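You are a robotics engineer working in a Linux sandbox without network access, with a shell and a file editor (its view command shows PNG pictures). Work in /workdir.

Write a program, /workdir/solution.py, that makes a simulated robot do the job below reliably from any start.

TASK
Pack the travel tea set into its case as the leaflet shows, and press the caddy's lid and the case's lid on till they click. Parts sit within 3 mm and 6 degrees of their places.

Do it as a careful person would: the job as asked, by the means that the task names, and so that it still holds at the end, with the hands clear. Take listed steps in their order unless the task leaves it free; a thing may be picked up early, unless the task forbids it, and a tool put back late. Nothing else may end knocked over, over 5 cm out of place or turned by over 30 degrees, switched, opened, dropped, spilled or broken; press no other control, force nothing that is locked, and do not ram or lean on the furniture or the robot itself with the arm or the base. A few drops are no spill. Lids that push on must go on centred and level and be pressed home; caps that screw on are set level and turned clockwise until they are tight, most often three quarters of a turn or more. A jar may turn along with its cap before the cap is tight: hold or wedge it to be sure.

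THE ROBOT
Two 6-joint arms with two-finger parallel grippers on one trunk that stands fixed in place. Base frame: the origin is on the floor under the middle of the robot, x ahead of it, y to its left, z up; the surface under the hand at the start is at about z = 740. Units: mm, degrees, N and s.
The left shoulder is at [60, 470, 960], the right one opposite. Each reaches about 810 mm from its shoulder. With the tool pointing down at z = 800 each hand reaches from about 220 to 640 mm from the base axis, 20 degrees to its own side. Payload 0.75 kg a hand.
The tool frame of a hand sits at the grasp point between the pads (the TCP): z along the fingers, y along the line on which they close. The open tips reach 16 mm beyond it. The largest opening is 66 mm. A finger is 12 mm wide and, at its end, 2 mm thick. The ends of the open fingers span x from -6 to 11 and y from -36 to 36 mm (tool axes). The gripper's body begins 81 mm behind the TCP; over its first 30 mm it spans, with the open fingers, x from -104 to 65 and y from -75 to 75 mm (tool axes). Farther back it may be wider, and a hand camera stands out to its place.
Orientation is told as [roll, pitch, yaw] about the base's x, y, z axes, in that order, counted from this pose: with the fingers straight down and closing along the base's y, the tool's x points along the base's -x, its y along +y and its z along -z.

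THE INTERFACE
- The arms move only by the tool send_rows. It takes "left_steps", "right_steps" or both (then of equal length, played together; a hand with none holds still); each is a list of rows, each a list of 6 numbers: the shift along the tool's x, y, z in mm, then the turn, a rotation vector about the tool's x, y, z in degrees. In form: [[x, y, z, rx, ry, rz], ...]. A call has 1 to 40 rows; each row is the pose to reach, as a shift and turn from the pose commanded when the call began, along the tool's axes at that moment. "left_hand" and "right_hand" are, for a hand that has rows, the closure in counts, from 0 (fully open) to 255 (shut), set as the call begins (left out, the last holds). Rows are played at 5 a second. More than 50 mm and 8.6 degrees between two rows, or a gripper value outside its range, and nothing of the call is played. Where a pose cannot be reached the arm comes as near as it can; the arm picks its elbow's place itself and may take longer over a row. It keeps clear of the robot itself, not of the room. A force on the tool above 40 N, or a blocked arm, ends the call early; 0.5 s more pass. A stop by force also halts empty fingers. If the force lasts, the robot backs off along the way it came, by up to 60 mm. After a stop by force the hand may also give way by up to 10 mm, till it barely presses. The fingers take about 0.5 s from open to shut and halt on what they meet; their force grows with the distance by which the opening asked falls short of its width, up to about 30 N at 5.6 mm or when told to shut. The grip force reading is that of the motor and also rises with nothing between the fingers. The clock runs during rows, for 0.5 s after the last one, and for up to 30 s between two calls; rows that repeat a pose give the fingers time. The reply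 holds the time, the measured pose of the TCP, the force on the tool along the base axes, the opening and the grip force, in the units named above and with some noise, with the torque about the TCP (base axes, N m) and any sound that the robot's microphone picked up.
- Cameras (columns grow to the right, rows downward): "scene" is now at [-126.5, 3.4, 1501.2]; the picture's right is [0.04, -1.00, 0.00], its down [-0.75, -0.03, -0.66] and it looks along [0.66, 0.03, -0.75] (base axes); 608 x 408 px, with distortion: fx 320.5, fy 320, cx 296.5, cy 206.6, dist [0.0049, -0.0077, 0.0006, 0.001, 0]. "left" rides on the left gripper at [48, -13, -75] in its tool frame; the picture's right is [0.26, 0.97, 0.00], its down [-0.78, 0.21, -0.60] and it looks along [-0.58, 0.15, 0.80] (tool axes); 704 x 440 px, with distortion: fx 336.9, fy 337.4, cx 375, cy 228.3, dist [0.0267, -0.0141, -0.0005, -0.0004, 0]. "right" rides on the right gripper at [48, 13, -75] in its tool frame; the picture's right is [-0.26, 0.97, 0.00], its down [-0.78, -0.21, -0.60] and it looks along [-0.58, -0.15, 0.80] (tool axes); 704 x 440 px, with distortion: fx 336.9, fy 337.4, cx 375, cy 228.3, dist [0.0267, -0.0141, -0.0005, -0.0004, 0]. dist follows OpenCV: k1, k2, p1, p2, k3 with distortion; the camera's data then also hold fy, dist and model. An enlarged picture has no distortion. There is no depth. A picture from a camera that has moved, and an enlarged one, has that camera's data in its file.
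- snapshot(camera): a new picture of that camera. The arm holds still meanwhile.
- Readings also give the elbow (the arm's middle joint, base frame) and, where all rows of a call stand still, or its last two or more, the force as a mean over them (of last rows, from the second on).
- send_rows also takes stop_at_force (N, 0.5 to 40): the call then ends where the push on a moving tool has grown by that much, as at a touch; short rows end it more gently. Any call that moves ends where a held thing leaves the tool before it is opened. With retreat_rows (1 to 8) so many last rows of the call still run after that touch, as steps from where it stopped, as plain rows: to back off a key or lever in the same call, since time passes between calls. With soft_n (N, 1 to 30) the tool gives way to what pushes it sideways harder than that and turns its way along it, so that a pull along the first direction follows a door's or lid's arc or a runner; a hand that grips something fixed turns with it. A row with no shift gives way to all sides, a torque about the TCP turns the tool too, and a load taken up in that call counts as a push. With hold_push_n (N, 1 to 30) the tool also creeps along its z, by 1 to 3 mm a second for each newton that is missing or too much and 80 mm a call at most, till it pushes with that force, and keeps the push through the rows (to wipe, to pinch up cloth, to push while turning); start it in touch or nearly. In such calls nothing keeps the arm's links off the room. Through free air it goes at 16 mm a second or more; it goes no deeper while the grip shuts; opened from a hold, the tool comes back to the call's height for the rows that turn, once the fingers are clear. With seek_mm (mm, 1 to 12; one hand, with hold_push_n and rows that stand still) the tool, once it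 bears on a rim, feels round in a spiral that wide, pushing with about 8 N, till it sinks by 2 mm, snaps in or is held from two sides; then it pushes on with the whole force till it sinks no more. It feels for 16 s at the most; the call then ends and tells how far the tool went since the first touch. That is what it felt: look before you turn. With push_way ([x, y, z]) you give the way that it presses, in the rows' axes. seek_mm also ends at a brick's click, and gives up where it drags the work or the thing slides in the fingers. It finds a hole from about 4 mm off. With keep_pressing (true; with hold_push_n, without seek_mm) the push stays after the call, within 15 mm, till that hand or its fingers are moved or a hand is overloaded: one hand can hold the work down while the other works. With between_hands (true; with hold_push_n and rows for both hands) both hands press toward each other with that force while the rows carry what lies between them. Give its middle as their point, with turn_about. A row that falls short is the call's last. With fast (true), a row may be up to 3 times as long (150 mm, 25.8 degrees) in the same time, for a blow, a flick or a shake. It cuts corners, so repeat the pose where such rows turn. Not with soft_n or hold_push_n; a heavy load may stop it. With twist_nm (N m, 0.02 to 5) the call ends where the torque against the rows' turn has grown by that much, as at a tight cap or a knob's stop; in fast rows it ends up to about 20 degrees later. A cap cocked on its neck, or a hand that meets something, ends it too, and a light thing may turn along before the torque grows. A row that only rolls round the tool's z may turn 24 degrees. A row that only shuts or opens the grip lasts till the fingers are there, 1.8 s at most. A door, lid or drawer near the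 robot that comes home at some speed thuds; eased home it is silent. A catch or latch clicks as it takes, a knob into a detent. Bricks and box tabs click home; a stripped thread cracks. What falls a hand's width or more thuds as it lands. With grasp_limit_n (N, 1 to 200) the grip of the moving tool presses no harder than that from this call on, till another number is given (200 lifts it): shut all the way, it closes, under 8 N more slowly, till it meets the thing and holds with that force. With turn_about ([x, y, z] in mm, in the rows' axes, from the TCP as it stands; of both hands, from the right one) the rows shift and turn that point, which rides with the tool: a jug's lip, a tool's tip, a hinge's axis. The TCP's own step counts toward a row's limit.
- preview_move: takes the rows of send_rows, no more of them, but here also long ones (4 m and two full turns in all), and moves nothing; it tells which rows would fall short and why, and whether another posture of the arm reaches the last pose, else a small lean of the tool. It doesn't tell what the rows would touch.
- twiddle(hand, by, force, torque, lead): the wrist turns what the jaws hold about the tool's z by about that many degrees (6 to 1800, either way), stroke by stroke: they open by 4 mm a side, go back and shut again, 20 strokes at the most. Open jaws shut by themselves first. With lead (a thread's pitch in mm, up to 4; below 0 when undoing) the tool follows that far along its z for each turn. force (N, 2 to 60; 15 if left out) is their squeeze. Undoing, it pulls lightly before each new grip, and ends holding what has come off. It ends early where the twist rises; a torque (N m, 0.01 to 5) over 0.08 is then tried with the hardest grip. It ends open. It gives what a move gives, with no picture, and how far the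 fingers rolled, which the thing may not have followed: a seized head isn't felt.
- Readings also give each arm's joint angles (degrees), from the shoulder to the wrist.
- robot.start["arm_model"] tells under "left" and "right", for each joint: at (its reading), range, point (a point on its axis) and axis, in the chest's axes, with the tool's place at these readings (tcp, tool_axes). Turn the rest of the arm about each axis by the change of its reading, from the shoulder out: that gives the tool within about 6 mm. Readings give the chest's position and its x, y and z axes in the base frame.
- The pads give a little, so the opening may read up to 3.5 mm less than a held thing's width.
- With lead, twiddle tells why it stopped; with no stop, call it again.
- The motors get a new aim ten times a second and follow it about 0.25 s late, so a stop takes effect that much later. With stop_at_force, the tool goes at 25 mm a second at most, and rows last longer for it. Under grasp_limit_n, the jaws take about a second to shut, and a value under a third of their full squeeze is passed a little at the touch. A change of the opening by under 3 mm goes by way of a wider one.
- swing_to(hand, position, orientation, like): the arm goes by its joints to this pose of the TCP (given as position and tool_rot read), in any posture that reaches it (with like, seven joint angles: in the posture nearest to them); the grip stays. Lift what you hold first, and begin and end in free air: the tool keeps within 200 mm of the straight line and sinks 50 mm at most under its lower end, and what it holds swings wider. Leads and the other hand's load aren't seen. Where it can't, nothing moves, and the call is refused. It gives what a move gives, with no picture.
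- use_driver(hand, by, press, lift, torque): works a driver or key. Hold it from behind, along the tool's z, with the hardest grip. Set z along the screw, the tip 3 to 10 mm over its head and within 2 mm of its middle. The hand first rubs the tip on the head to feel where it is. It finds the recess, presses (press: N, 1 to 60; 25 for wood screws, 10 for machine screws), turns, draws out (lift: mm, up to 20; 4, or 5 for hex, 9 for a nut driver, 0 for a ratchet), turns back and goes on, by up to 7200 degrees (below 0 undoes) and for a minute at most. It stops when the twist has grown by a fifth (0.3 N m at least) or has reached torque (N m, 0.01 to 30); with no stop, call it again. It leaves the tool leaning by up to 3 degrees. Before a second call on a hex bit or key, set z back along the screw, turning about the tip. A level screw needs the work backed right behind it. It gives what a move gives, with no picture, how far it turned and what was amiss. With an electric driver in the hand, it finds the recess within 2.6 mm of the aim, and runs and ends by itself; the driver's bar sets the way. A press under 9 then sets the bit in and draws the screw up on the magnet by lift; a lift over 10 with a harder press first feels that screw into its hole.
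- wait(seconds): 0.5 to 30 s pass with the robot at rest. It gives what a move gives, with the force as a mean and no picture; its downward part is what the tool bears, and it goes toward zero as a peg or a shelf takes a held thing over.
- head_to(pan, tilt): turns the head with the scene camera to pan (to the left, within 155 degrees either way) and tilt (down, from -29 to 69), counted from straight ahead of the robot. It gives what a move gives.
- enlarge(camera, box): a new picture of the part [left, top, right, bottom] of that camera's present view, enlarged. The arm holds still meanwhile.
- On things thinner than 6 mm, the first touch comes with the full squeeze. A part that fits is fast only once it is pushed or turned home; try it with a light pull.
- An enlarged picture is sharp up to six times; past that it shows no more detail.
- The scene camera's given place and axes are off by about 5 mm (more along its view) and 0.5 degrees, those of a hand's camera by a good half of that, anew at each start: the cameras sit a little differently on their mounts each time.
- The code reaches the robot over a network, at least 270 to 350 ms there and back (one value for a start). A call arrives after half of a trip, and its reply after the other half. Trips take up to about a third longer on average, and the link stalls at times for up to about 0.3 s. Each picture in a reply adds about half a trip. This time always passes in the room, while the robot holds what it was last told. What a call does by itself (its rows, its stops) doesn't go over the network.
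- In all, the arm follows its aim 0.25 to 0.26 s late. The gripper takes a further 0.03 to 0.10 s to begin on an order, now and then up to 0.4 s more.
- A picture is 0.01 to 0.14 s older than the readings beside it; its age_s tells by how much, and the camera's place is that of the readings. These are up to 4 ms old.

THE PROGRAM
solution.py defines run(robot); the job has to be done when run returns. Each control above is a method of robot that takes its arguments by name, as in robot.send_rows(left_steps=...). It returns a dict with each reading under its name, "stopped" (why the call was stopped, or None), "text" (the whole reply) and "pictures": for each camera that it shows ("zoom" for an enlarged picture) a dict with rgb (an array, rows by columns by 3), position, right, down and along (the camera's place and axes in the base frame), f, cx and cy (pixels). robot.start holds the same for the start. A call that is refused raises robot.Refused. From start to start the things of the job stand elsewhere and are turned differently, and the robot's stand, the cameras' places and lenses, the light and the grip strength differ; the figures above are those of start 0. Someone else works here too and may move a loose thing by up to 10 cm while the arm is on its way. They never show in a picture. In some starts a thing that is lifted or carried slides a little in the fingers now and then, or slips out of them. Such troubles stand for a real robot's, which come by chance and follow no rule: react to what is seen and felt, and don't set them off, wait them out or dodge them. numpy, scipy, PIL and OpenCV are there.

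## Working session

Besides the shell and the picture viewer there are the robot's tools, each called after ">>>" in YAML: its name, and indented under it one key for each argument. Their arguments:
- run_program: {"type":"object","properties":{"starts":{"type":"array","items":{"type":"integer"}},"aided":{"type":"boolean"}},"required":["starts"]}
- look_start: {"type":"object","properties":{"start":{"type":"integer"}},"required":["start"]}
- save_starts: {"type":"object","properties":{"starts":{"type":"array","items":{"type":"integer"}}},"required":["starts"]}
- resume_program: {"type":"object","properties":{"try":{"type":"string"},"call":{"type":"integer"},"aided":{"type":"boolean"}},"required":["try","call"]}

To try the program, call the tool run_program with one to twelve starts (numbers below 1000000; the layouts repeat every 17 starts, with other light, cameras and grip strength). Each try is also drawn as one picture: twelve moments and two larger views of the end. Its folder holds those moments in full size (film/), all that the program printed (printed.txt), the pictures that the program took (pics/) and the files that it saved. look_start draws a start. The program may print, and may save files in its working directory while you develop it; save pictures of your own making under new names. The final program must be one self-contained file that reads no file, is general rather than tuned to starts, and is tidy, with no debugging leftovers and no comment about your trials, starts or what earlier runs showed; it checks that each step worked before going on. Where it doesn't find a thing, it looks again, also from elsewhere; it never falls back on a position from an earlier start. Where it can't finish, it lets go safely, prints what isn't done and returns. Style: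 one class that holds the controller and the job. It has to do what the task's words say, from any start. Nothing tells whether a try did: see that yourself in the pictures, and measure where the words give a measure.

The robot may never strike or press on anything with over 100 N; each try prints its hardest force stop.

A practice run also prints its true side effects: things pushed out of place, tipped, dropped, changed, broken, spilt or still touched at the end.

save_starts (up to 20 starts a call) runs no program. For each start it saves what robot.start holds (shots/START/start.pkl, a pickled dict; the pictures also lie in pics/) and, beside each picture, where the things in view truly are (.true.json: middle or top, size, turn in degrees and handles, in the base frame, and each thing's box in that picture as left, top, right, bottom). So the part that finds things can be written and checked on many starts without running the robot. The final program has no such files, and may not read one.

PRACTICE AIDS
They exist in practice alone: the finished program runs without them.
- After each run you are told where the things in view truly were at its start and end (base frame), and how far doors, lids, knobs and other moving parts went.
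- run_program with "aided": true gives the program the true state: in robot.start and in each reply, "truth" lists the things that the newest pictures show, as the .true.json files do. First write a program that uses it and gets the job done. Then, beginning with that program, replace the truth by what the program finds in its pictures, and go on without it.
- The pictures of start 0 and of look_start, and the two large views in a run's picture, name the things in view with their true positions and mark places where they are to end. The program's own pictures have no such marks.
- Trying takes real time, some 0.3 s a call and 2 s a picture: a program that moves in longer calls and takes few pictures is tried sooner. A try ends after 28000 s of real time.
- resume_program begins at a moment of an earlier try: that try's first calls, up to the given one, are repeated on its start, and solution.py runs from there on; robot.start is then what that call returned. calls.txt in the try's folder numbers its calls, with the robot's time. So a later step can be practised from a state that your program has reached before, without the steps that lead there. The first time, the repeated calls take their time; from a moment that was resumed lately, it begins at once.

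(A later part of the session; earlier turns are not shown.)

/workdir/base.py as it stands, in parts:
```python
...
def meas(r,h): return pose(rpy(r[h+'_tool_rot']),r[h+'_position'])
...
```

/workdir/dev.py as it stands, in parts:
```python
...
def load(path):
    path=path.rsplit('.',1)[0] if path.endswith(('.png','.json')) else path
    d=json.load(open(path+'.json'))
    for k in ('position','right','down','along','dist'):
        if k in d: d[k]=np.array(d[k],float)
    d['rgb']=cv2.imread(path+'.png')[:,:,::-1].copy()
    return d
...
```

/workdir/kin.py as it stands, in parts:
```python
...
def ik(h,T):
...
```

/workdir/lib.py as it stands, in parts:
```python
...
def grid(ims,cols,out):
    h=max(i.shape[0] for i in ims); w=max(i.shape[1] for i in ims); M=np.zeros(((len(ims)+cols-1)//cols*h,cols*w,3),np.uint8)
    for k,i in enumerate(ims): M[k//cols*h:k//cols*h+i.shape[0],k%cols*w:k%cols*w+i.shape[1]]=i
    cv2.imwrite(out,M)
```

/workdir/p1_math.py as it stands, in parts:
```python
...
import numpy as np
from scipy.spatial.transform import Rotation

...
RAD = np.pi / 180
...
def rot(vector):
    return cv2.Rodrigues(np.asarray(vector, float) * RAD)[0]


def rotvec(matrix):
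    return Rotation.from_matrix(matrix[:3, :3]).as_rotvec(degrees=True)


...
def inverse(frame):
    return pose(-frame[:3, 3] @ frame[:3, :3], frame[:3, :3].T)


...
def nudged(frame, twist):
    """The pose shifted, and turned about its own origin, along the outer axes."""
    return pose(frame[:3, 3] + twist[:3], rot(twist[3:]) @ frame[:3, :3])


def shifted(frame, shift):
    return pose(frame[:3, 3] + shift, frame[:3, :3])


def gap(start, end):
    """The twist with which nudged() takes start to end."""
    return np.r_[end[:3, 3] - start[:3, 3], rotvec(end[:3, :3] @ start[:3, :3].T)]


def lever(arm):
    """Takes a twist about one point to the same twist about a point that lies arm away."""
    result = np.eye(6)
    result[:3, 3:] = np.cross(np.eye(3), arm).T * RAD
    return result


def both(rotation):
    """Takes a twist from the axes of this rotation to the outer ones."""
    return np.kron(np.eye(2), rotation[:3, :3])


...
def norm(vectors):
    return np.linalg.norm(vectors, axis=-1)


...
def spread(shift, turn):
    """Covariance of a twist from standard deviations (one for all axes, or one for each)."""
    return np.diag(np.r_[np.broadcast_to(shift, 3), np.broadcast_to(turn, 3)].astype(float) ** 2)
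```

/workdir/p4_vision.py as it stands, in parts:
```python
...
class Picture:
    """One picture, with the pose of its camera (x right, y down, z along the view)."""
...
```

```bash
cd /workdir && cat > t9.py <<'E'
from kin import *; import pickle
np.set_printoptions(suppress=True,linewidth=170,precision=3)
from base import meas
L=pickle.load(open(f'runs/004_start0/log.pkl','rb'))
for e in L[10:14]:
    r=e['r'];h='left'
    print(e['what'],e['h'],r['left_position'],r['left_tool_rot'],r['left_joint angles'],ik(h,meas(r,h)))
print(L[12]['r']['text'])
print([ (k,v) for k,v in L[12]['pic'].items() if k!='rgb'] if L[12]['pic'] else None)
E
OMP_NUM_THREADS=1 python t9.py; cat t4.py | head -30
```

```text
rows left [418.9, 21.8, 942.2] [-89.0, -44.2, 1.4] [35.3, 36.7, 0.0, 100.5, 118.7, 65.1, -97.7] [ 35.268  36.605 100.661 118.819  65.103 -97.721]
zoomscene left [418.9, 21.8, 942.2] [-89.0, -44.2, 1.4] [35.3, 36.7, 0.0, 100.5, 118.7, 65.1, -97.7] [ 35.268  36.605 100.661 118.819  65.103 -97.721]
rows left [418.5, 21.3, 941.4] [-88.6, 45.3, 2.8] [35.3, 36.8, 0.0, 100.4, 118.4, 65.0, -8.0] [ 35.273  36.686 100.452 118.336  64.998  -7.906]
zoomscene left [418.5, 21.3, 941.4] [-88.6, 45.3, 2.8] [35.3, 36.8, 0.0, 100.4, 118.4, 65.0, -8.0] [ 35.273  36.686 100.452 118.336  64.998  -7.906]
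time: 18.7
left_position: [418.5, 21.3, 941.4]
left_tool_rot: [-88.6, 45.3, 2.8]
left_wrist_force: [-4.4, 3.0, 3.4]
left_ft_torque: [0.03, -0.02, 0.09]
left_gripper_width: 0.0
left_gripper_force: 23.1
left_joint angles: [35.3, 36.8, 0.0, 100.4, 118.4, 65.0, -8.0]
left_elbow: [248.0, 335.9, 1165.1]
right_position: [341.9, -449.7, 1062.3]
right_tool_rot: [-0.3, 1.3, 0.1]
right_wrist_force: [4.1, 1.0, -1.1]
right_ft_torque: [0.01, -0.12, -0.03]
right_gripper_width: 66.0
right_gripper_force: 0.0
right_joint angles: [4.3, -13.6, 0.0, 104.3, -0.2, 90.7, 4.1]
right_elbow: [46.8, -470.1, 1264.7]
left joints allow a turn about the tool's z of: [160.0, -180.0]
chest position: [0.0, 0.1, 959.9]
chest axes: [[1.0, 0.0, 0.0], [0.0, 1.0, 0.0], [0.0, 0.0, 1.0]]
head pan, tilt: [0.1, 51.9]
None
from lib import *
import kin
def tool(r,h): return pose(r[h+'_position'],Rotation.from_euler('xyz',r[h+'_tool_rot'],degrees=True).as_matrix()@np.diag([-1,1,-1]))
moved={0:('case',upright(555,-76,740,-92)),5:('case',upright(494,-100,740,-77))}
out=[];ims=[]
for s in (0,5,8):
    d=pickle.load(open(f'shots/{s}/start.pkl','rb')); told={};mount={}
    for h in('left','right'):
        P=Picture(d['pictures'][h]); told[h]=inverse(tool(d,h))@P.camera
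        S=fingers(66); S.solid=lambda p:np.zeros(p.shape[:-1],bool)
        mount[h]=inverse(P.fit(S,inverse(told[h]),spread(3,.3)).frame)
    L=pickle.load(open(f'runs/004_start{s}/log.pkl','rb')); truth=[e for e in L if 'truth' in e][0]['truth']
    for e in L:
        if 'name' not in e: continue
        n=NAMES[e['name']]; h=e['h']
        if n not in SHAPES: continue
        P=Picture(e['pic']); P.screens=[(fingers(66),inverse(mount[h]))]
        Tr=P.camera@inverse(told[h]); C=Tr@mount[h]
        cands=[tpose(t) for t in truth if t['name']==e['name']]
        W=min(cands,key=lambda W:norm(np.cross(W[:3,3]-Tr[:3,3],Tr[:3,2])))
        opts=[W]+([moved[s][1]] if n=='case' and s in moved else [])
        best=None
        for W in opts:
          F=inverse(C)@W; A=lever(F[:3,3]-inverse(C@inverse(mount[h]))[:3,3]*0-inverse(mount[h])[:3,3]); D=A@spread(12,3)@A.T
          for dx in(-12,0,12):
            for dy in(-12,0,12):
                f=P.fit(SHAPES[n],F,D,start=(shifted(F,[dx,dy,0]),A@spread(5,2)@A.T))
                if f and f.seen>40 and(best is None or f.score>best[0].score): best=(f,W)
        f,W=best
        Tt=W@inverse(f.frame)@inverse(mount[h])
```

```bash
cd /workdir && sed -i 's/^from scipy.spatial.transform import Rotation/from scipy.linalg import block_diag\nfrom scipy.spatial.transform import Rotation/' p1_math.py && cat > p5_world.py <<'E'

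# ---------------------------------------------------------------- what is where

class Belief:
    """A Kalman filter over all that is known only roughly: arms, cameras and things."""

    def __init__(self):
        self.members, self.covariance = [], np.zeros((0, 0))

    def enrol(self, member, doubt):
        first = len(self.covariance)
        self.members.append(member)
        self.covariance = block_diag(self.covariance, doubt)
        return slice(first, len(self.covariance))

    def doubt(self, slopes):
        return slopes @ self.covariance @ slopes.T

    def learn(self, slopes, information, pull):
        """Takes in a measured twist; pull is the information times what was measured."""
        gain = self.covariance @ slopes.T @ np.linalg.inv(np.eye(len(slopes)) + information @ self.doubt(slopes))
        change = gain @ pull
        self.covariance -= gain @ information @ slopes @ self.covariance
        self.covariance = (self.covariance + self.covariance.T) / 2
        for member in self.members:
            member.correct(change[member.slots])


class Frame:
    """A pose in the belief, which rides on a parent or stands in the base frame."""

    def __init__(self, belief, local, doubt, parent=None):
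        self.belief, self.local, self.parent = belief, local, parent
        self.slots = belief.enrol(self, doubt)

    @property
    def pose(self):
        return self.parent.pose @ self.local if self.parent else self.local

    @property
    def place(self):
        return self.pose[:3, 3]

    def correct(self, change):
        self.local = nudged(self.local, change)

    def slopes(self):
        """How the pose, as a twist, depends on the belief's unknowns."""
        outer = self.parent.pose[:3, :3] if self.parent else np.eye(3)
        result = np.zeros((6, len(self.belief.covariance)))
        result[:, self.slots] = both(outer)
        return result + lever(outer @ self.local[:3, 3]) @ self.parent.slopes() if self.parent else result

    def seen_from(self, other):
        """The pose in another's frame, and its slopes."""
        if other is None:
            return self.pose, self.slopes()
        outer, inner = other.pose, self.pose
        return inverse(outer) @ inner, both(outer).T @ (self.slopes() - lever(inner[:3, 3] - outer[:3, 3]) @ other.slopes())

    def ride_on(self, parent):
        self.local, slopes = self.seen_from(parent)
        self.parent = parent
        change = np.eye(len(self.belief.covariance))
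        change[self.slots] = slopes
        self.belief.covariance = change @ self.belief.covariance @ change.T

    def loosen(self, doubt):
        self.belief.covariance[self.slots, self.slots] += doubt

    def reset(self, local, doubt, parent=None):
        self.local, self.parent = local, parent
        self.belief.covariance[self.slots] = self.belief.covariance[:, self.slots] = 0
        self.loosen(doubt)


# ---------------------------------------------------------------- arms

DOWN = np.diag([-1.0, 1.0, -1.0])   # the tool's axes with the fingers straight down


class Arm:
    """An arm's geometry, the error of its readings, and the friction of its joints."""
    UPPER, FOREARM, HAND = np.array([60.0, 0, 300]), 300.0, 199.7
    FLANGE = np.array([[0, 0, 1], [0, 1, 0], [-1, 0, 0]], float)
    LOWEST, HIGHEST = np.array([-100, -60, 31, -100, 15, -168]), np.array([100, 67, 165, 100, 120, 168])

    def __init__(self, belief, side, start):
        self.belief, self.side = belief, side
        self.sign = 1 if side == 'left' else -1
        self.shoulder = np.array([60.0, 470 * self.sign, 960])
        self.senses = np.array([-self.sign, 1, 1, -self.sign, 1, -self.sign])
        self.errors = np.zeros(15)   # of the joints' zeros, their sag under weight, the shoulder's place
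        self.slots = belief.enrol(self, np.diag(np.r_[[2.0] * 6, 0.01, 1, 2, 0.01, 6, 0.01, [3] * 3] ** 2))
        self.tool = Frame(belief, pose(), spread(3, 2), self)
        self.told_mount = inverse(self.reading(start)) @ Picture(start['pictures'][side]).camera
        self.camera = Frame(belief, self.told_mount, spread(3, 0.35), self.tool)
        self.lead = np.zeros((2, 6))   # friction beyond the model, going backward and forward
        self.commanded = self.reading(start)
        self.joints = self.solve(self.commanded)
        self.opening = start[side + '_gripper_width']

    def reading(self, reply):
        turn = Rotation.from_euler('xyz', reply[self.side + '_tool_rot'], degrees=True)
        return pose(reply[self.side + '_position'], turn.as_matrix() @ DOWN)

    def chain(self, joints):
        """The tool's pose at these joint angles, and a point on and the axis of each joint."""
        angles = joints * self.senses
        waist = rot(Z * angles[0])
        upper = waist @ rot(Y * angles[1])
        fore = upper @ rot(Y * (angles[2] - 90))
        rolled = fore @ rot(X * angles[3])
        bent = rolled @ rot(Y * angles[4])
        elbow = self.shoulder + upper @ self.UPPER
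        wrist = elbow + fore[:, 0] * self.FOREARM
        axes = np.array([Z, waist[:, 1], waist[:, 1], fore[:, 0], rolled[:, 1], bent[:, 0]]) * self.senses[:, None]
        return (pose(wrist + bent[:, 0] * self.HAND, bent @ rot(X * angles[5]) @ self.FLANGE),
                np.array([self.shoulder, self.shoulder, elbow, wrist, wrist, wrist]), axes)

    def solve(self, tool):
        """The joint angles for a pose of the tool; out of reach, the arm is stretched toward it."""
        wrist = tool[:3, 3] - self.HAND * tool[:3, 2] - self.shoulder
        upper, crook = norm(self.UPPER), np.arctan2(self.UPPER[0], self.UPPER[2])
        bend = np.arccos(np.clip((wrist @ wrist - upper ** 2 - self.FOREARM ** 2) / (2 * upper * self.FOREARM), -1, 1))
        rise = np.arctan2(wrist[2], norm(wrist[:2])) + np.arctan2(self.FOREARM * np.sin(bend), upper + self.FOREARM * np.cos(bend))
        first = np.array([np.arctan2(wrist[1], wrist[0]), np.pi / 2 - crook - rise, bend + crook]) / RAD
        rest = (rot(Z * first[0]) @ rot(Y * (first[1] + first[2] - 90))).T @ tool[:3, :3] @ self.FLANGE.T
        last = [np.arctan2(rest[1, 0], -rest[2, 0]), np.arccos(np.clip(rest[0, 0], -1, 1)), np.arctan2(rest[0, 1], rest[0, 2])]
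        return np.r_[first, np.array(last) / RAD] * self.senses

    def weight(self, joints):
        """How hard the arm's weight turns each joint, about 1 at the stretched shoulder."""
        tool, points, axes = self.chain(joints)
        elbow, wrist = points[2:4]
        masses = [(0.4 * self.shoulder + 0.6 * elbow, 1.0, 2), ((elbow + wrist) / 2, 0.9, 3), (wrist + 90 * tool[:3, 2], 1.0, 6)]
        return -sum(mass * np.cross(axes, spot - points)[:, 2] * (np.arange(6) < borne) for spot, mass, borne in masses) / 1000

    def true_joints(self, joints):
        return joints + self.errors[:6] + self.errors[6:12] * self.weight(joints)

    @property
    def pose(self):
        return shifted(self.chain(self.true_joints(self.joints))[0], self.errors[12:])

    def slopes(self):
        tool, points, axes = self.chain(self.true_joints(self.joints))
        turning = np.c_[np.cross(axes, tool[:3, 3] - points) * RAD, axes].T
        result = np.zeros((6, len(self.belief.covariance)))
        result[:, self.slots] = np.c_[turning, turning * self.weight(self.joints), np.eye(6, 3)]
        return result

    def correct(self, change):
        self.errors += change

    def joints_for(self, tool):
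        """What the joints read when the tool truly stands at this pose."""
        true = self.solve(shifted(tool @ inverse(self.tool.local), -self.errors[12:]))
        return true - (self.true_joints(true - self.errors[:6]) - true) - self.errors[:6]

    def reaches(self, tool):
        joints = self.joints_for(tool)
        return np.all((joints > self.LOWEST) & (joints < self.HIGHEST))

    def order_for(self, joints, ways):
        """The pose to command so that the joints, moving these ways (-1 to 1), come to rest here."""
        load = abs(self.weight(joints)[1])
        sag = np.array([0, 0.2 + 1.3 * load, 0.38, 0, 0.05, 0])
        friction = np.array([0.15, 0.45 + 0.7 * load, 0.35, 0.12, 0.17, 0.15])
        behind, ahead = self.lead + np.array([-friction, friction])
        return self.chain(joints - sag + (ahead + behind) / 2 + ways * (ahead - behind) / 2)[0]
E
cat > e1.py <<'E'

import pickle
NAMES={'fitted travel case':'case','glass pitcher':'pitcher','travel teapot':'teapot','china strainer':'strainer','travel teapot lid':'teapot lid','travel cup':'cup','pocket caddy':'caddy','clay persimmon':'persimmon','bamboo leaf scoop':'scoop','pocket caddy lid':'caddy lid','travel case lid':'case lid'}
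np.set_printoptions(suppress=True,linewidth=170,precision=2)
def run(robot):
    B=Belief(); arms=[Arm(B,s,robot.start) for s in('left','right')]; log=[]
    rng=np.random.default_rng(1)
    for a in arms:
        r=robot.swing_to(hand=a.side,position=[400,300*a.sign,950],orientation=[0,0,0]); a.commanded=pose((400,300*a.sign,950),DOWN); a.joints=a.solve(a.reading(r))
    def play(goals,step=30,hold=1,relax=0.3,dead=0.02,tag=''):
        n=max(int(np.ceil(max(norm(gap(a.pose,g)[:3])/step,norm(gap(a.pose,g)[3:])/6))) for a,g in zip(arms,goals)); args={}; W={}
        for a,g in zip(arms,goals):
            s=a.pose; Q=[a.joints]+[a.joints_for(nudged(s,gap(s,g)*k/n)) for k in range(1,n+1)]
            ways=np.clip(np.diff(Q,axis=0)/dead,-1,1); ways=np.where(np.abs(ways)<1,0,ways)
            O=[a.order_for(q,w) for q,w in zip(Q[1:],ways)]; O+=[O[-1]]*hold
            if relax is not None: O+=[a.order_for(Q[-1],ways[-1]*relax)]
            C=inverse(a.commanded); args[a.side+'_steps']=[np.r_[(C@o)[:3,3],rotvec(C@o)].tolist() for o in O]; a.commanded=O[-1]; W[a.side]=(Q,ways[-1],a.solve(O[n-1]))
        r=robot.send_rows(**args)
        for a,g in zip(arms,goals):
            Q,w,qc=W[a.side]; a.joints=a.solve(a.reading(r)); e=Q[-1]-a.joints
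            log.append(dict(tag=tag,h=a.side,q0=Q[0],qd=Q[-1],q=a.joints,qc=qc,w=w,e=gap(g,a.pose),lead=a.lead.copy(),F=r[a.side+'_wrist_force']))
            if step<25:
              for j in range(6):
                if w[j]: a.lead[int(w[j]>0),j]+=e[j]
    for k in range(10):
        goals=[pose((rng.uniform(330,480),a.sign*rng.uniform(170,300),rng.uniform(880,900)),rot(Z*rng.uniform(-20,20))@DOWN) for a in arms]
        relax=[0.3,None][k%2]
        play([shifted(g,Z*50) for g in goals],tag='far',relax=relax)
        play(goals,step=12,tag='down',relax=relax)
        for i in range(4): play(goals,step=12,tag=f'settle{i}',relax=relax)
        d=np.r_[rng.normal(size=2)*1.0,0]; goals=[shifted(g,d) for g in goals]
        for i in range(3): play(goals,step=12,tag=f'side{i}',relax=relax)
        goals=[shifted(g,-Z*8) for g in goals]; play(goals,step=4,tag='in',relax=relax)
    pickle.dump(log,open('log.pkl','wb'))
E
cat p[0-9]_*.py e1.py > solution.py; python - <<'E'
exec(open('/workdir/lib.py').read())
import kin
d=pickle.load(open('/workdir/shots/0/start.pkl','rb'));B=Belief()
for s in('left','right'):
    a=Arm(B,s,d); print(a.joints,d[s+'_joint angles'],gap(a.pose,a.reading(d)),a.weight(a.joints))
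    a.errors=np.random.normal(size=15); a.tool.local=nudged(pose(),np.random.normal(size=6)); T=a.tool.pose; print(a.joints_for(T)-a.joints)
    J=a.tool.slopes(); x=np.random.normal(size=J.shape[1])*.01
    for m in B.members: m.correct(x[m.slots])
    print(gap(T,a.tool.pose)*100,J@x*100)
E
```

```text
[52.23 18.81 77.04 -0.03 85.01 52.23] [52.2, 18.9, 0.0, 76.9, 0.0, 85.1, 52.2] [-0.  0.  0. -0. -0.  0.] [-0.    0.82  0.43  0.   -0.   -0.  ]
[ 0. -0. -0.  0.  0. -0.]
[ 2.64  9.12 17.01 -0.13 -0.16  2.06] [ 2.65  9.12 17.01 -0.13 -0.16  2.06]
[34.41 13.77 84.55 -0.11 82.24 34.32] [34.4, 13.8, 0.0, 84.5, -0.1, 82.3, 34.3] [ 0.  0.  0.  0. -0. -0.] [-0.    0.75  0.43  0.   -0.   -0.  ]
[ 0.   -0.01 -0.    0.   -0.    0.  ]
[ 0.68  1.19 20.17  0.92 -2.05 -1.75] [ 0.68  1.2  20.17  0.92 -2.05 -1.75]
```

>>> run_program:
  starts: [0,5,8]
  aided: true

```text
start 0: the program ran to its end; ended at 153 s after 102 calls; force stops 0; side effects: none; picture: runs/008_start0/film.png
truly, at the start (base frame, mm): fitted travel case middle [525.0, -20.0, 759.0], turned -90.0 degrees; glass pitcher middle [369.0, -205.0, 767.0], turned -94.0 degrees; travel teapot middle [378.0, -345.0, 763.0], turned -100.0 degrees; china strainer middle [418.0, -506.0, 755.0], turned -179.0 degrees; travel teapot lid middle [352.0, -73.0, 754.0], turned -162.0 degrees; travel cup middle [652.0, 153.0, 755.0], turned 75.0 degrees; travel cup middle [426.0, 393.0, 755.0], turned -159.0 degrees; travel cup middle [525.0, 281.0, 755.0], turned -41.0 degrees; travel cup middle [372.0, 109.0, 755.0], turned -96.0 degrees; travel cup middle [316.0, 384.0, 755.0], turned -176.0 degrees; travel cup middle [522.0, 387.0, 755.0], turned 65.0 degrees; pocket caddy middle [323.0,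 227.0, 769.0], turned -166.0 degrees; clay persimmon middle [375.0, 42.0, 755.0], turned 166.0 degrees; bamboo leaf scoop middle [296.0, -252.0, 748.0], turned -100.0 degrees; pocket caddy lid middle [441.0, 250.0, 748.0], turned -180.0 degrees; travel case lid middle [582.0, -300.0, 786.0], turned 158.0 degrees
truly, at the end (base frame, mm): fitted travel case middle [525.0, -20.0, 759.0], turned -90.0 degrees; glass pitcher middle [369.0, -205.0, 767.0], turned -94.0 degrees; travel teapot middle [378.0, -345.0, 763.0], turned -100.0 degrees; china strainer middle [418.0, -506.0, 755.0], turned -179.0 degrees; travel teapot lid middle [352.0, -73.0, 754.0], turned -162.0 degrees; travel cup middle [652.0, 153.0, 755.0], turned 75.0 degrees; travel cup middle [426.0, 393.0, 755.0], turned -159.0 degrees; travel cup middle [525.0, 281.0, 755.0], turned -41.0 degrees; travel cup middle [372.0, 109.0, 755.0], turned -96.0 degrees; travel cup middle [316.0, 384.0, 755.0], turned -176.0 degrees; travel cup middle [522.0, 387.0, 755.0], turned 65.0 degrees; pocket caddy middle [323.0, 227.0, 769.0], turned -166.0 degrees; clay persimmon middle [375.0, 42.0, 755.0], turned 166.0 degrees; bamboo leaf scoop middle [296.0, -252.0, 748.0], turned -100.0 degrees; pocket caddy lid middle [441.0, 250.0, 748.0], turned -180.0 degrees; travel case lid middle [582.0, -300.0, 786.0], turned 158.0 degrees

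start 5: the program ran to its end; ended at 161 s after 102 calls; force stops 0; side effects: none; picture: runs/008_start5/film.png
truly, at the start (base frame, mm): fitted travel case middle [500.0, -47.0, 759.0], turned -77.0 degrees; glass pitcher middle [319.0, -221.0, 767.0], turned -51.0 degrees; travel teapot middle [318.0, -390.0, 763.0], turned -109.0 degrees; china strainer middle [401.0, -506.0, 755.0], turned 66.0 degrees; travel teapot lid middle [340.0, -89.0, 754.0], turned -47.0 degrees; travel cup middle [516.0, 128.0, 755.0], turned -105.0 degrees; travel cup middle [530.0, 209.0, 755.0], turned -3.0 degrees; travel cup middle [541.0, 344.0, 755.0], turned -10.0 degrees; travel cup middle [421.0, 168.0, 755.0], turned -55.0 degrees; travel cup middle [354.0, 30.0, 755.0], turned 72.0 degrees; travel cup middle [568.0, 439.0, 755.0], turned -9.0 degrees; pocket caddy middle [275.0, 15.0, 769.0], turned -60.0 degrees; clay persimmon middle [337.0, 401.0, 755.0], turned -152.0 degrees; bamboo leaf scoop middle [301.0, 153.0, 748.0], turned 37.0 degrees; pocket caddy lid middle [360.0, 272.0, 748.0], turned -91.0 degrees; travel case lid middle [569.0, -310.0, 786.0], turned -155.0 degrees
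truly, at the end (base frame, mm): fitted travel case middle [500.0, -47.0, 759.0], turned -77.0 degrees; glass pitcher middle [319.0, -221.0, 767.0], turned -51.0 degrees; travel teapot middle [318.0, -390.0, 763.0], turned -109.0 degrees; china strainer middle [401.0, -506.0, 755.0], turned 66.0 degrees; travel teapot lid middle [340.0, -89.0, 754.0], turned -47.0 degrees; travel cup middle [516.0, 128.0, 755.0], turned -105.0 degrees; travel cup middle [530.0, 209.0, 755.0], turned -3.0 degrees; travel cup middle [421.0, 168.0, 755.0], turned -55.0 degrees; travel cup middle [354.0, 30.0, 755.0], turned 72.0 degrees; travel cup middle [568.0, 439.0, 755.0], turned -9.0 degrees; pocket caddy middle [275.0, 15.0, 769.0], turned -60.0 degrees; clay persimmon middle [337.0, 401.0, 755.0], turned -152.0 degrees; bamboo leaf scoop middle [301.0, 153.0, 748.0], turned 37.0 degrees; pocket caddy lid middle [360.0, 272.0, 748.0], turned -91.0 degrees; travel case lid middle [569.0, -310.0, 786.0], turned -155.0 degrees; travel set leaflet middle [739.0, 232.0, 873.0], turned -98.0 degrees

start 8: the program ran to its end; ended at 164 s after 102 calls; force stops 0; side effects: none; picture: runs/008_start8/film.png
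truly, at the start (base frame, mm): fitted travel case middle [459.0, 83.0, 759.0], turned 87.0 degrees; glass pitcher middle [372.0, -157.0, 767.0], turned 40.0 degrees; travel teapot middle [430.0, -357.0, 763.0], turned -104.0 degrees; china strainer middle [303.0, -277.0, 755.0], turned 105.0 degrees; travel teapot lid middle [275.0, 62.0, 754.0], turned 168.0 degrees; travel cup middle [591.0, 487.0, 755.0], turned -14.0 degrees; travel cup middle [375.0, 560.0, 755.0], turned 22.0 degrees; travel cup middle [508.0, 248.0, 755.0], turned 9.0 degrees; travel cup middle [281.0, -30.0, 755.0], turned 85.0 degrees; travel cup middle [472.0, 338.0, 755.0], turned 26.0 degrees; travel cup middle [300.0, 365.0, 755.0], turned 97.0 degrees; pocket caddy middle [378.0, 409.0, 769.0], turned 94.0 degrees; clay persimmon middle [385.0, 303.0, 755.0], turned -46.0 degrees; bamboo leaf scoop middle [353.0, 237.0, 748.0], turned 168.0 degrees; pocket caddy lid middle [551.0, 574.0, 748.0], turned -68.0 degrees; travel case lid middle [585.0, -195.0, 786.0], turned -12.0 degrees
truly, at the end (base frame, mm): fitted travel case middle [459.0, 83.0, 759.0], turned 87.0 degrees; glass pitcher middle [372.0, -157.0, 767.0], turned 40.0 degrees; travel teapot middle [430.0, -357.0, 763.0], turned -104.0 degrees; china strainer middle [303.0, -277.0, 755.0], turned 105.0 degrees; travel teapot lid middle [275.0, 62.0, 754.0], turned 168.0 degrees; travel cup middle [591.0, 487.0, 755.0], turned -14.0 degrees; travel cup middle [375.0, 560.0, 755.0], turned 22.0 degrees; travel cup middle [508.0, 248.0, 755.0], turned 9.0 degrees; travel cup middle [281.0, -30.0, 755.0], turned 85.0 degrees; travel cup middle [472.0, 338.0, 755.0], turned 26.0 degrees; travel cup middle [300.0, 365.0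, 755.0], turned 97.0 degrees; pocket caddy middle [378.0, 409.0, 769.0], turned 94.0 degrees; clay persimmon middle [385.0, 303.0, 755.0], turned -46.0 degrees; bamboo leaf scoop middle [353.0, 237.0, 748.0], turned 168.0 degrees; pocket caddy lid middle [551.0, 574.0, 748.0], turned -68.0 degrees; travel case lid middle [585.0, -195.0, 786.0], turned -12.0 degrees
```

```bash
cd /workdir && cat > t9.py <<'E'
from lib import *
import sys
for s in sys.argv[2:]:
  L=pickle.load(open(f'runs/{sys.argv[1]}_start{s}/log.pkl','rb'))
  tags=list(dict.fromkeys(e['tag'] for e in L))
  for t in tags:
    E=[e for e in L if e['tag']==t]; e=np.array([x['e'] for x in E]); dq=np.array([x['q']-x['qd'] for x in E])
    lat=norm(e[:,:2]); half=(np.arange(len(E))//2)%2
    print(s,f'{t:8s} lat relax {np.median(lat[half==0]):.2f}/{lat[half==0].max():.2f} norelax {np.median(lat[half==1]):.2f}/{lat[half==1].max():.2f} z {np.sqrt(np.mean(e[:,2]**2)):.2f} rot {np.sqrt(np.mean(e[:,3:]**2)):.2f}',np.sqrt(np.mean(dq**2,0)))
L=[e for e in L if e['h']=='left'][40:60]
for e in L: print(f"{e['tag']:8s}",'want',e['qd']-e['q0'],'got',e['q']-e['q0'],'lead',e['qc']-e['q'])
E
OMP_NUM_THREADS=1 python t9.py 008 0 8
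```

```text
0 far      lat relax 1.01/1.64 norelax 0.81/1.43 z 1.00 rot 0.16 [0.1  0.16 0.17 0.14 0.14 0.23]
0 down     lat relax 0.74/1.23 norelax 0.92/1.49 z 1.06 rot 0.16 [0.07 0.21 0.2  0.09 0.21 0.16]
0 settle0  lat relax 0.38/1.12 norelax 0.75/1.55 z 1.29 rot 0.16 [0.07 0.17 0.17 0.11 0.21 0.22]
0 settle1  lat relax 0.36/1.11 norelax 0.80/1.26 z 0.99 rot 0.16 [0.09 0.14 0.14 0.15 0.17 0.24]
0 settle2  lat relax 0.61/1.16 norelax 0.85/1.55 z 1.01 rot 0.15 [0.07 0.14 0.14 0.11 0.18 0.16]
0 settle3  lat relax 0.86/1.17 norelax 0.45/1.59 z 0.57 rot 0.13 [0.07 0.11 0.19 0.11 0.23 0.18]
0 side0    lat relax 0.64/0.93 norelax 0.46/1.40 z 0.59 rot 0.11 [0.05 0.1  0.18 0.07 0.2  0.15]
0 side1    lat relax 0.40/0.85 norelax 0.60/1.44 z 0.65 rot 0.16 [0.08 0.12 0.1  0.14 0.19 0.19]
0 side2    lat relax 0.52/0.97 norelax 0.50/1.40 z 0.52 rot 0.10 [0.06 0.1  0.11 0.12 0.13 0.13]
0 in       lat relax 0.46/0.92 norelax 0.51/1.12 z 0.83 rot 0.17 [0.05 0.14 0.16 0.13 0.24 0.19]
8 far      lat relax 1.26/1.92 norelax 0.60/1.23 z 1.31 rot 0.15 [0.09 0.18 0.21 0.12 0.2  0.2 ]
8 down     lat relax 0.94/2.04 norelax 0.55/1.48 z 0.80 rot 0.17 [0.07 0.18 0.21 0.09 0.2  0.18]
8 settle0  lat relax 0.43/1.55 norelax 0.63/1.33 z 1.07 rot 0.15 [0.06 0.13 0.14 0.08 0.19 0.16]
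8 settle1  lat relax 0.62/1.02 norelax 0.65/1.34 z 0.79 rot 0.13 [0.06 0.1  0.12 0.15 0.12 0.11]
8 settle2  lat relax 0.70/1.40 norelax 0.64/1.20 z 0.61 rot 0.14 [0.06 0.1  0.09 0.15 0.11 0.15]
8 settle3  lat relax 0.52/0.97 norelax 0.79/2.21 z 0.74 rot 0.15 [0.06 0.11 0.12 0.1  0.13 0.16]
8 side0    lat relax 0.63/1.38 norelax 0.66/1.72 z 0.80 rot 0.12 [0.06 0.11 0.17 0.11 0.15 0.15]
8 side1    lat relax 0.49/0.84 norelax 0.99/2.79 z 0.91 rot 0.16 [0.05 0.11 0.18 0.11 0.13 0.16]
8 side2    lat relax 0.56/0.98 norelax 0.56/2.78 z 0.80 rot 0.14 [0.04 0.06 0.14 0.13 0.14 0.16]
8 in       lat relax 0.63/1.35 norelax 0.60/1.16 z 0.82 rot 0.15 [0.05 0.12 0.24 0.14 0.27 0.19]
far      want [ -7.98  12.76 -29.16  -0.01  16.54   1.32] got [ -7.81  12.61 -28.82  -0.09  16.42   1.72] lead [-0.32  0.05 -0.76  0.07  0.1  -0.04]
down     want [-0.17  3.44  4.5   0.08 -8.01 -0.4 ] got [-0.18  3.56  4.1   0.08 -7.73 -0.2 ] lead [-0.14 -0.24  0.21 -0.01 -0.22 -0.16]
settle0  want [ 0.01 -0.13  0.4  -0.   -0.27 -0.2 ] got [ 0.   -0.05  0.44  0.   -0.39 -0.2 ] lead [ 0.01 -2.56  0.17 -0.01 -0.1  -0.16]
settle1  want [ 0.01 -0.08 -0.04 -0.    0.12  0.  ] got [-0.03 -0.13 -0.02  0.    0.15 -0.03] lead [ 0.03 -2.51 -0.44 -0.01 -0.05  0.13]
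settle2  want [ 0.04  0.05 -0.02 -0.   -0.03  0.03] got [ 0.05 -0.01  0.02 -0.07 -0.08 -0.02] lead [ 0.12 -0.18 -0.48  0.06 -0.05  0.41]
settle3  want [-0.01  0.06 -0.04  0.07  0.05  0.05] got [-0.02  0.03  0.06  0.07 -0.01  0.35] lead [ 0.   -0.14 -0.58  0.13  0.01  0.12]
side0    want [-0.12  0.05 -0.12  0.    0.07 -0.43] got [-0.09  0.03 -0.06 -0.01  0.16 -0.49] lead [-0.17 -0.13 -0.64 -0.   -0.08 -0.09]
side1    want [-0.03  0.01 -0.07  0.01 -0.09  0.06] got [-0.07  0.03 -0.05  0.    0.02  0.13] lead [-0.13 -1.33 -0.66 -0.   -0.16  0.05]
side2    want [ 0.04 -0.01 -0.02  0.01 -0.11 -0.07] got [ 0.01 -0.03 -0.14  0.01 -0.11  0.01] lead [ 0.15 -1.3  -0.54 -0.02 -0.15 -0.17]
in       want [ 0.03  0.65  0.74 -0.01 -1.25 -0.08] got [-0.    0.61  0.94 -0.01 -1.26  0.  ] lead [ 0.04 -0.09 -0.03 -0.   -0.13 -0.25]
far      want [  6.24  -0.57 -13.07   0.01  13.5  -19.81] got [  6.28  -0.58 -12.63  -0.03  12.97 -19.81] lead [ 0.1  -0.1  -0.98  0.03  0.45 -0.25]
down     want [-0.05  2.73  4.98  0.04 -7.62 -0.  ] got [ 0.05  2.96  4.75 -0.03 -7.26  0.07] lead [-0.09 -0.34  0.2   0.06 -0.49 -0.17]
settle0  want [-0.1  -0.23  0.23  0.07 -0.36 -0.07] got [-0.05 -0.2   0.41  0.13 -0.7  -0.09] lead [-0.18 -2.62  0.02  0.07 -0.15 -0.22]
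settle1  want [-0.05 -0.03 -0.18 -0.06  0.34  0.02] got [-0.12 -0.1  -0.49 -0.14  0.53 -0.07] lead [-0.11 -2.56 -0.23 -0.07 -0.27  0.14]
settle2  want [ 0.07  0.06  0.31  0.08 -0.19  0.09] got [ 0.06  0.02  0.18  0.14 -0.15  0.11] lead [ 0.16 -0.3   0.15  0.02 -0.18  0.13]
settle3  want [ 0.01  0.04  0.13 -0.06 -0.04 -0.02] got [ 0.05  0.04  0.36 -0.15 -0.23  0.11] lead [-0.02 -0.3  -0.08  0.03  0.01 -0.17]
side0    want [ 0.08 -0.16  0.03  0.1   0.09 -0.  ] got [ 0.19 -0.32  0.11 -0.07 -0.2   0.02] lead [ 0.04 -2.4  -0.15  0.18  0.02 -0.07]
side1    want [-0.12  0.16 -0.07  0.17  0.28 -0.02] got [-0.04 -0.04  0.12  0.28  0.02 -0.13] lead [-0.19 -0.1  -0.43  0.07  0.28 -0.11]
side2    want [-0.08  0.2  -0.2  -0.11  0.26  0.11] got [-0.01  0.37 -0.01 -0.    0.4   0.19] lead [-0.26 -0.27 -0.62 -0.08  0.14  0.05]
in       want [-0.07  0.38  0.5  -0.11 -1.39 -0.08] got [-0.21  0.39  0.16  0.01 -0.77 -0.12] lead [-0.12 -0.28  0.19 -0.21 -0.61 -0.07]
```

```bash
cd /workdir && head -4 e1.py > e0.py && cat > e2.py <<'E'
def run(robot):
    B=Belief(); arms=[Arm(B,s,robot.start) for s in('left','right')]; log=[]
    for a in arms:
        r=robot.swing_to(hand=a.side,position=[400,150*a.sign,900],orientation=[0,0,0]); a.commanded=pose((400,150*a.sign,900),DOWN); a.q0=a.solve(a.commanded)
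    def play(D,n=1):
        args={}
        for a,d in zip(arms,D):
            o=a.chain(a.q0+d)[0]; C=inverse(a.commanded); args[a.side+'_steps']=[np.r_[(C@o)[:3,3],rotvec(C@o)].tolist()]*n; a.commanded=o
        r=robot.send_rows(**args)
        log.append([(a.solve(a.commanded)-a.q0,a.solve(a.reading(r))-a.q0,r[a.side+'_wrist_force'],r[a.side+'_ft_torque']) for a in arms])
    sc=np.array([1,2.5,1.5,1,1,1])
    seq=np.r_[np.arange(0,40),np.arange(40,0,-1)]*0.05
    for k,x in enumerate(seq):
        play([sc*x,sc*x*np.array([1,0,0,0,0,1]) if k<80 else 0])
    for k in range(10): play([sc*0,sc*0])
    pickle.dump(log,open('log.pkl','wb'))
E
cat p[0-9]_*.py e0.py e2.py > solution.py
```

```text
(no output)
```

>>> run_program:
  starts: [0]
  aided: true

```text
start 0: the program ran to its end; ended at 93 s after 92 calls; force stops 0; side effects: none; picture: runs/009_start0/film.png
truly, at the start (base frame, mm): fitted travel case middle [525.0, -20.0, 759.0], turned -90.0 degrees; glass pitcher middle [369.0, -205.0, 767.0], turned -94.0 degrees; travel teapot middle [378.0, -345.0, 763.0], turned -100.0 degrees; china strainer middle [418.0, -506.0, 755.0], turned -179.0 degrees; travel teapot lid middle [352.0, -73.0, 754.0], turned -162.0 degrees; travel cup middle [652.0, 153.0, 755.0], turned 75.0 degrees; travel cup middle [426.0, 393.0, 755.0], turned -159.0 degrees; travel cup middle [525.0, 281.0, 755.0], turned -41.0 degrees; travel cup middle [372.0, 109.0, 755.0], turned -96.0 degrees; travel cup middle [316.0, 384.0, 755.0], turned -176.0 degrees; travel cup middle [522.0, 387.0, 755.0], turned 65.0 degrees; pocket caddy middle [323.0, 227.0, 769.0], turned -166.0 degrees; clay persimmon middle [375.0, 42.0, 755.0], turned 166.0 degrees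; bamboo leaf scoop middle [296.0, -252.0, 748.0], turned -100.0 degrees; pocket caddy lid middle [441.0, 250.0, 748.0], turned -180.0 degrees; travel case lid middle [582.0, -300.0, 786.0], turned 158.0 degrees
truly, at the end (base frame, mm): fitted travel case middle [525.0, -20.0, 759.0], turned -90.0 degrees; glass pitcher middle [369.0, -205.0, 767.0], turned -94.0 degrees; travel teapot middle [378.0, -345.0, 763.0], turned -100.0 degrees; china strainer middle [418.0, -506.0, 755.0], turned -179.0 degrees; travel teapot lid middle [352.0, -73.0, 754.0], turned -162.0 degrees; travel cup middle [652.0, 153.0, 755.0], turned 75.0 degrees; travel cup middle [426.0, 393.0, 755.0], turned -159.0 degrees; travel cup middle [525.0, 281.0, 755.0], turned -41.0 degrees; travel cup middle [372.0, 109.0, 755.0], turned -96.0 degrees; travel cup middle [316.0, 384.0, 755.0], turned -176.0 degrees; travel cup middle [522.0, 387.0, 755.0], turned 65.0 degrees; pocket caddy middle [323.0, 227.0, 769.0], turned -166.0 degrees; clay persimmon middle [375.0, 42.0, 755.0], turned 166.0 degrees; bamboo leaf scoop middle [296.0, -252.0, 748.0], turned -100.0 degrees; pocket caddy lid middle [441.0, 250.0, 748.0], turned -180.0 degrees; travel case lid middle [582.0, -300.0, 786.0], turned 158.0 degrees
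```

```bash
cd /workdir && cat > t9.py <<'E'
from lib import *
import sys
L=pickle.load(open(f'runs/009_start0/log.pkl','rb'))
ims=[]
for a in(0,1):
  for j in range(6):
    im=np.full((300,300,3),255,np.uint8); c=np.array([l[a][0][j] for l in L]); q=np.array([l[a][1][j] for l in L])
    lo=min(c.min(),q.min())-.1; hi=max(c.max(),q.max(),lo+1)+.1
    for y,col in((c,(0,0,255)),(q,(255,0,0))):
        for k in range(len(y)): cv2.circle(im,(5+int(k*3.2),int(290-(y[k]-lo)/(hi-lo)*280)),1,col,-1)
    cv2.putText(im,f'{a} j{j+1} {lo:.1f}..{hi:.1f}',(5,15),0,.5,(0,0,0)); ims.append(im)
grid(ims,6,'v/a.png')
E
OMP_NUM_THREADS=1 python t9.py
```

```text
(no output)
```

View /workdir/v/a.png

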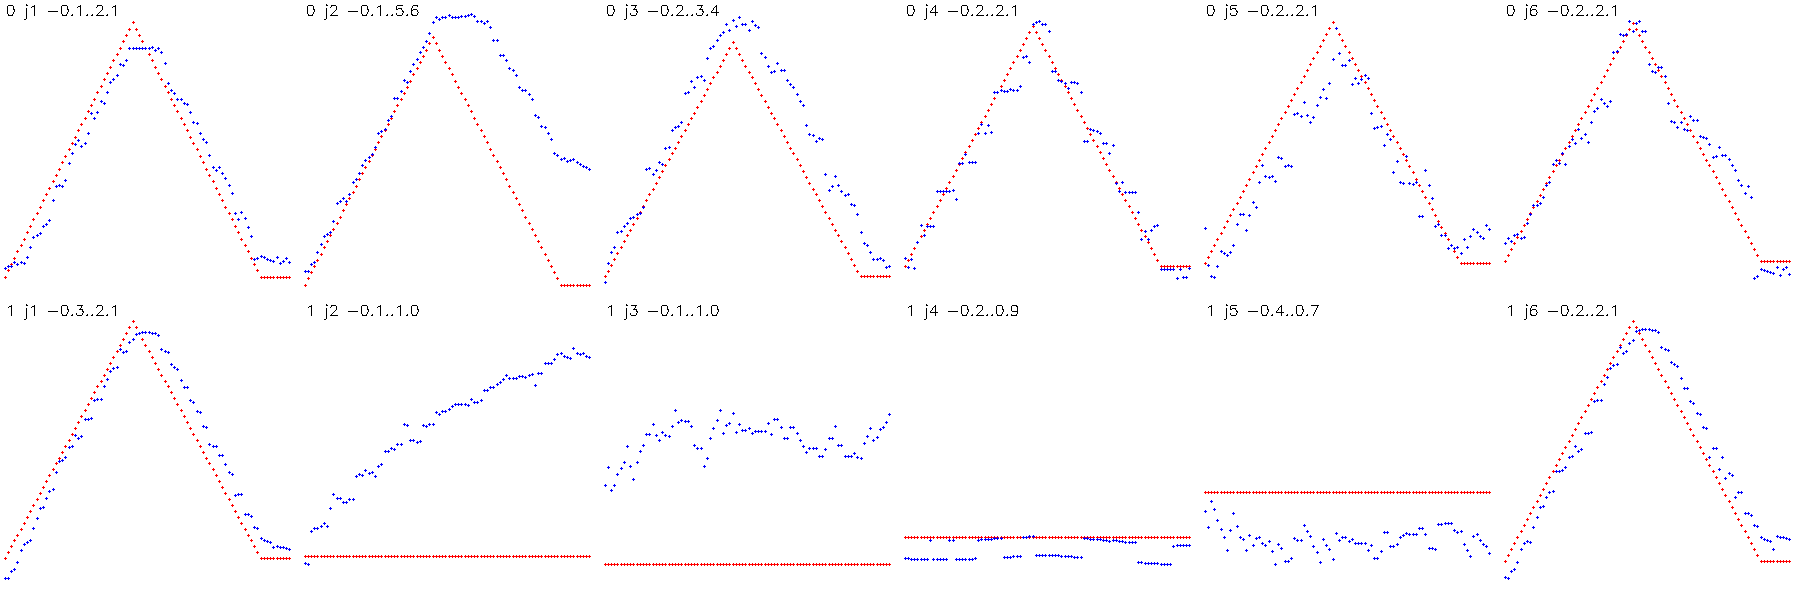

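```bash
cd /workdir && cat > t9.py <<'E'
from lib import *
import sys
L=pickle.load(open(f'runs/009_start0/log.pkl','rb'))
d=pickle.load(open('/workdir/shots/0/start.pkl','rb'));a=Arm(Belief(),'left',d);q0=a.solve(pose((400,150,900),DOWN))
for l in L[8:40]:
    c,q,F,M=l[0]; print(q-c,gap(a.chain(q0+c)[0],a.chain(q0+q)[0]),F,M)
E
OMP_NUM_THREADS=1 python t9.py
```

```text
[-0.17  0.07  0.15 -0.07 -0.31 -0.01] [ 1.21  1.04 -1.33 -0.01 -0.1   0.14] [1.5, -0.9, 3.0] [0.05, 0.06, -0.01]
[-0.14  0.17  0.08 -0.12 -0.3   0.02] [ 1.34  0.84 -1.78  0.05 -0.11  0.12] [0.7, -0.4, 2.3] [-0.13, -0.19, -0.05]
[-0.17  0.4   0.05  0.12 -0.18 -0.03] [ 0.56  0.84 -3.43  0.1   0.27  0.19] [-2.5, 2.6, 1.9] [-0.11, -0.13, 0.0]
[-0.21  0.32 -0.01  0.07 -0.14 -0.07] [ 1.09  0.93 -2.49  0.06  0.16  0.17] [1.8, -1.5, 3.8] [0.15, 0.04, 0.01]
[-0.2   0.26 -0.01  0.02 -0.2  -0.06] [ 1.33  0.81 -2.05  0.02  0.05  0.15] [1.3, -1.4, 3.1] [-0.01, -0.06, -0.08]
[-0.24  0.06  0.4  -0.03 -0.38 -0.01] [ 0.66  2.1  -2.41  0.08  0.04  0.22] [0.8, 0.1, 1.8] [0.01, 0.03, -0.01]
[-0.25  0.08  0.34 -0.08 -0.31 -0.04] [ 0.9   2.28 -2.28  0.13  0.03  0.19] [-0.6, 2.1, 2.0] [-0.11, -0.15, -0.01]
[-0.15  0.21  0.19 -0.12 -0.25  0.06] [ 0.74  1.45 -2.56  0.19  0.02  0.16] [-0.6, 1.4, 1.6] [-0.11, -0.13, -0.01]
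[-0.08  0.14  0.16 -0.25 -0.33  0.04] [ 1.09  1.02 -1.93  0.14 -0.18  0.03] [0.8, 0.0, 2.9] [-0.05, -0.09, -0.06]
[-0.13  0.12  0.2   0.   -0.18 -0.03] [ 0.23  1.19 -1.91  0.1   0.11  0.11] [-1.0, 0.2, 1.3] [-0.11, -0.2, -0.03]
[-0.18  0.17  0.09 -0.04 -0.09  0.01] [ 0.78  1.45 -1.8   0.15  0.1   0.17] [1.7, -1.2, 4.3] [0.12, 0.08, -0.02]
[-0.19  0.14  0.22 -0.02 -0.23 -0.14] [ 0.63  1.61 -2.19  0.1   0.09  0.05] [2.0, -1.0, 3.4] [0.04, 0.05, -0.07]
[-0.11  0.08  0.16 -0.14 -0.29 -0.04] [ 0.88  0.96 -1.48  0.06 -0.12  0.02] [2.1, -0.3, 2.7] [-0.04, -0.08, -0.01]
[-0.08  0.01  0.31 -0.18 -0.33 -0.02] [ 0.44  1.31 -1.58  0.11 -0.12 -0.01] [1.3, -0.2, 2.7] [0.07, 0.05, -0.02]
[-0.06  0.03  0.26 -0.24 -0.42 -0.11] [ 0.8   0.96 -1.58  0.06 -0.23 -0.14] [0.5, -0.5, 2.6] [-0.03, -0.08, -0.05]
[-0.08  0.19  0.2  -0.04 -0.27 -0.04] [ 0.16  0.9  -2.49  0.11  0.06  0.02] [-0.1, 0.5, 2.5] [-0.11, -0.21, 0.01]
[-0.18  0.1   0.18 -0.02 -0.33 -0.17] [ 1.02  1.04 -1.7  -0.04 -0.05  0.  ] [1.5, -2.0, 2.3] [-0.05, -0.04, -0.02]
[-0.2   0.02  0.47 -0.15 -0.45 -0.19] [ 0.58  2.27 -2.42  0.11 -0.05 -0.05] [2.7, -1.1, 3.3] [0.06, 0.1, -0.02]
[-0.17  0.09  0.41 -0.13 -0.48 -0.3 ] [ 0.65  1.8  -2.64  0.06 -0.06 -0.18] [2.7, -1.2, 3.1] [-0.05, -0.09, -0.01]
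[-0.06  0.04  0.48 -0.23 -0.54 -0.18] [ 0.22  1.53 -2.56  0.11 -0.16 -0.22] [0.4, -0.2, 2.1] [-0.04, -0.05, -0.04]
[-0.15  0.26  0.32  0.04 -0.16 -0.14] [-0.51  1.95 -3.49  0.25  0.34  0.03] [-2.5, 2.3, 1.3] [-0.12, -0.17, -0.06]
[-0.16  0.14  0.38  0.   -0.21 -0.16] [-0.34  2.07 -2.82  0.2   0.23  0.  ] [-1.0, 2.0, 1.9] [-0.15, -0.17, -0.04]
[-0.12  0.16  0.32 -0.04 -0.28 -0.14] [-0.06  1.58 -2.76  0.15  0.13 -0.03] [-0.3, 1.3, 2.0] [0.04, 0.0, -0.05]
[-0.18  0.26  0.19 -0.09 -0.22 -0.22] [ 0.61  1.79 -2.9   0.2   0.13 -0.07] [-2.2, 1.3, 1.4] [-0.09, -0.06, -0.01]
[-0.15  0.1   0.4  -0.14 -0.37 -0.3 ] [ 0.29  2.   -2.65  0.15  0.02 -0.21] [2.4, -1.5, 3.5] [0.15, 0.13, -0.03]
[-0.12  0.19  0.45 -0.18 -0.48 -0.31] [ 0.17  2.   -3.6   0.19  0.02 -0.25] [-0.3, 0.3, 1.4] [-0.07, -0.08, -0.03]
[-0.15  0.2   0.4  -0.24 -0.49  0.05] [ 0.66  2.1  -3.46  0.24 -0.08  0.1 ] [0.2, 0.9, 2.3] [-0.06, -0.09, -0.06]
[-0.17  0.18  0.4  -0.28 -0.44  0.01] [ 0.74  2.39 -3.32  0.28 -0.08  0.06] [2.1, -2.2, 2.5] [0.11, 0.03, -0.08]
[-0.13  0.2   0.4  -0.3  -0.42  0.11] [ 0.53  2.28 -3.38  0.32 -0.08  0.11] [0.1, 0.8, 2.5] [0.03, 0.01, -0.05]
[-0.18  0.18  0.36 -0.11 -0.41  0.04] [ 0.52  1.97 -3.05  0.17  0.01  0.19] [-1.5, 1.5, 2.5] [-0.13, -0.17, -0.05]
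[-0.2   0.16  0.38 -0.15 -0.53  0.01] [ 0.91  1.95 -3.12  0.11 -0.09  0.15] [0.3, 1.0, 2.3] [-0.04, -0.07, -0.02]
[-0.15  0.21  0.23 -0.26 -0.46  0.06] [ 1.3   1.53 -2.8   0.16 -0.19  0.1 ] [1.8, -1.2, 3.4] [0.0, -0.05, -0.05]
```

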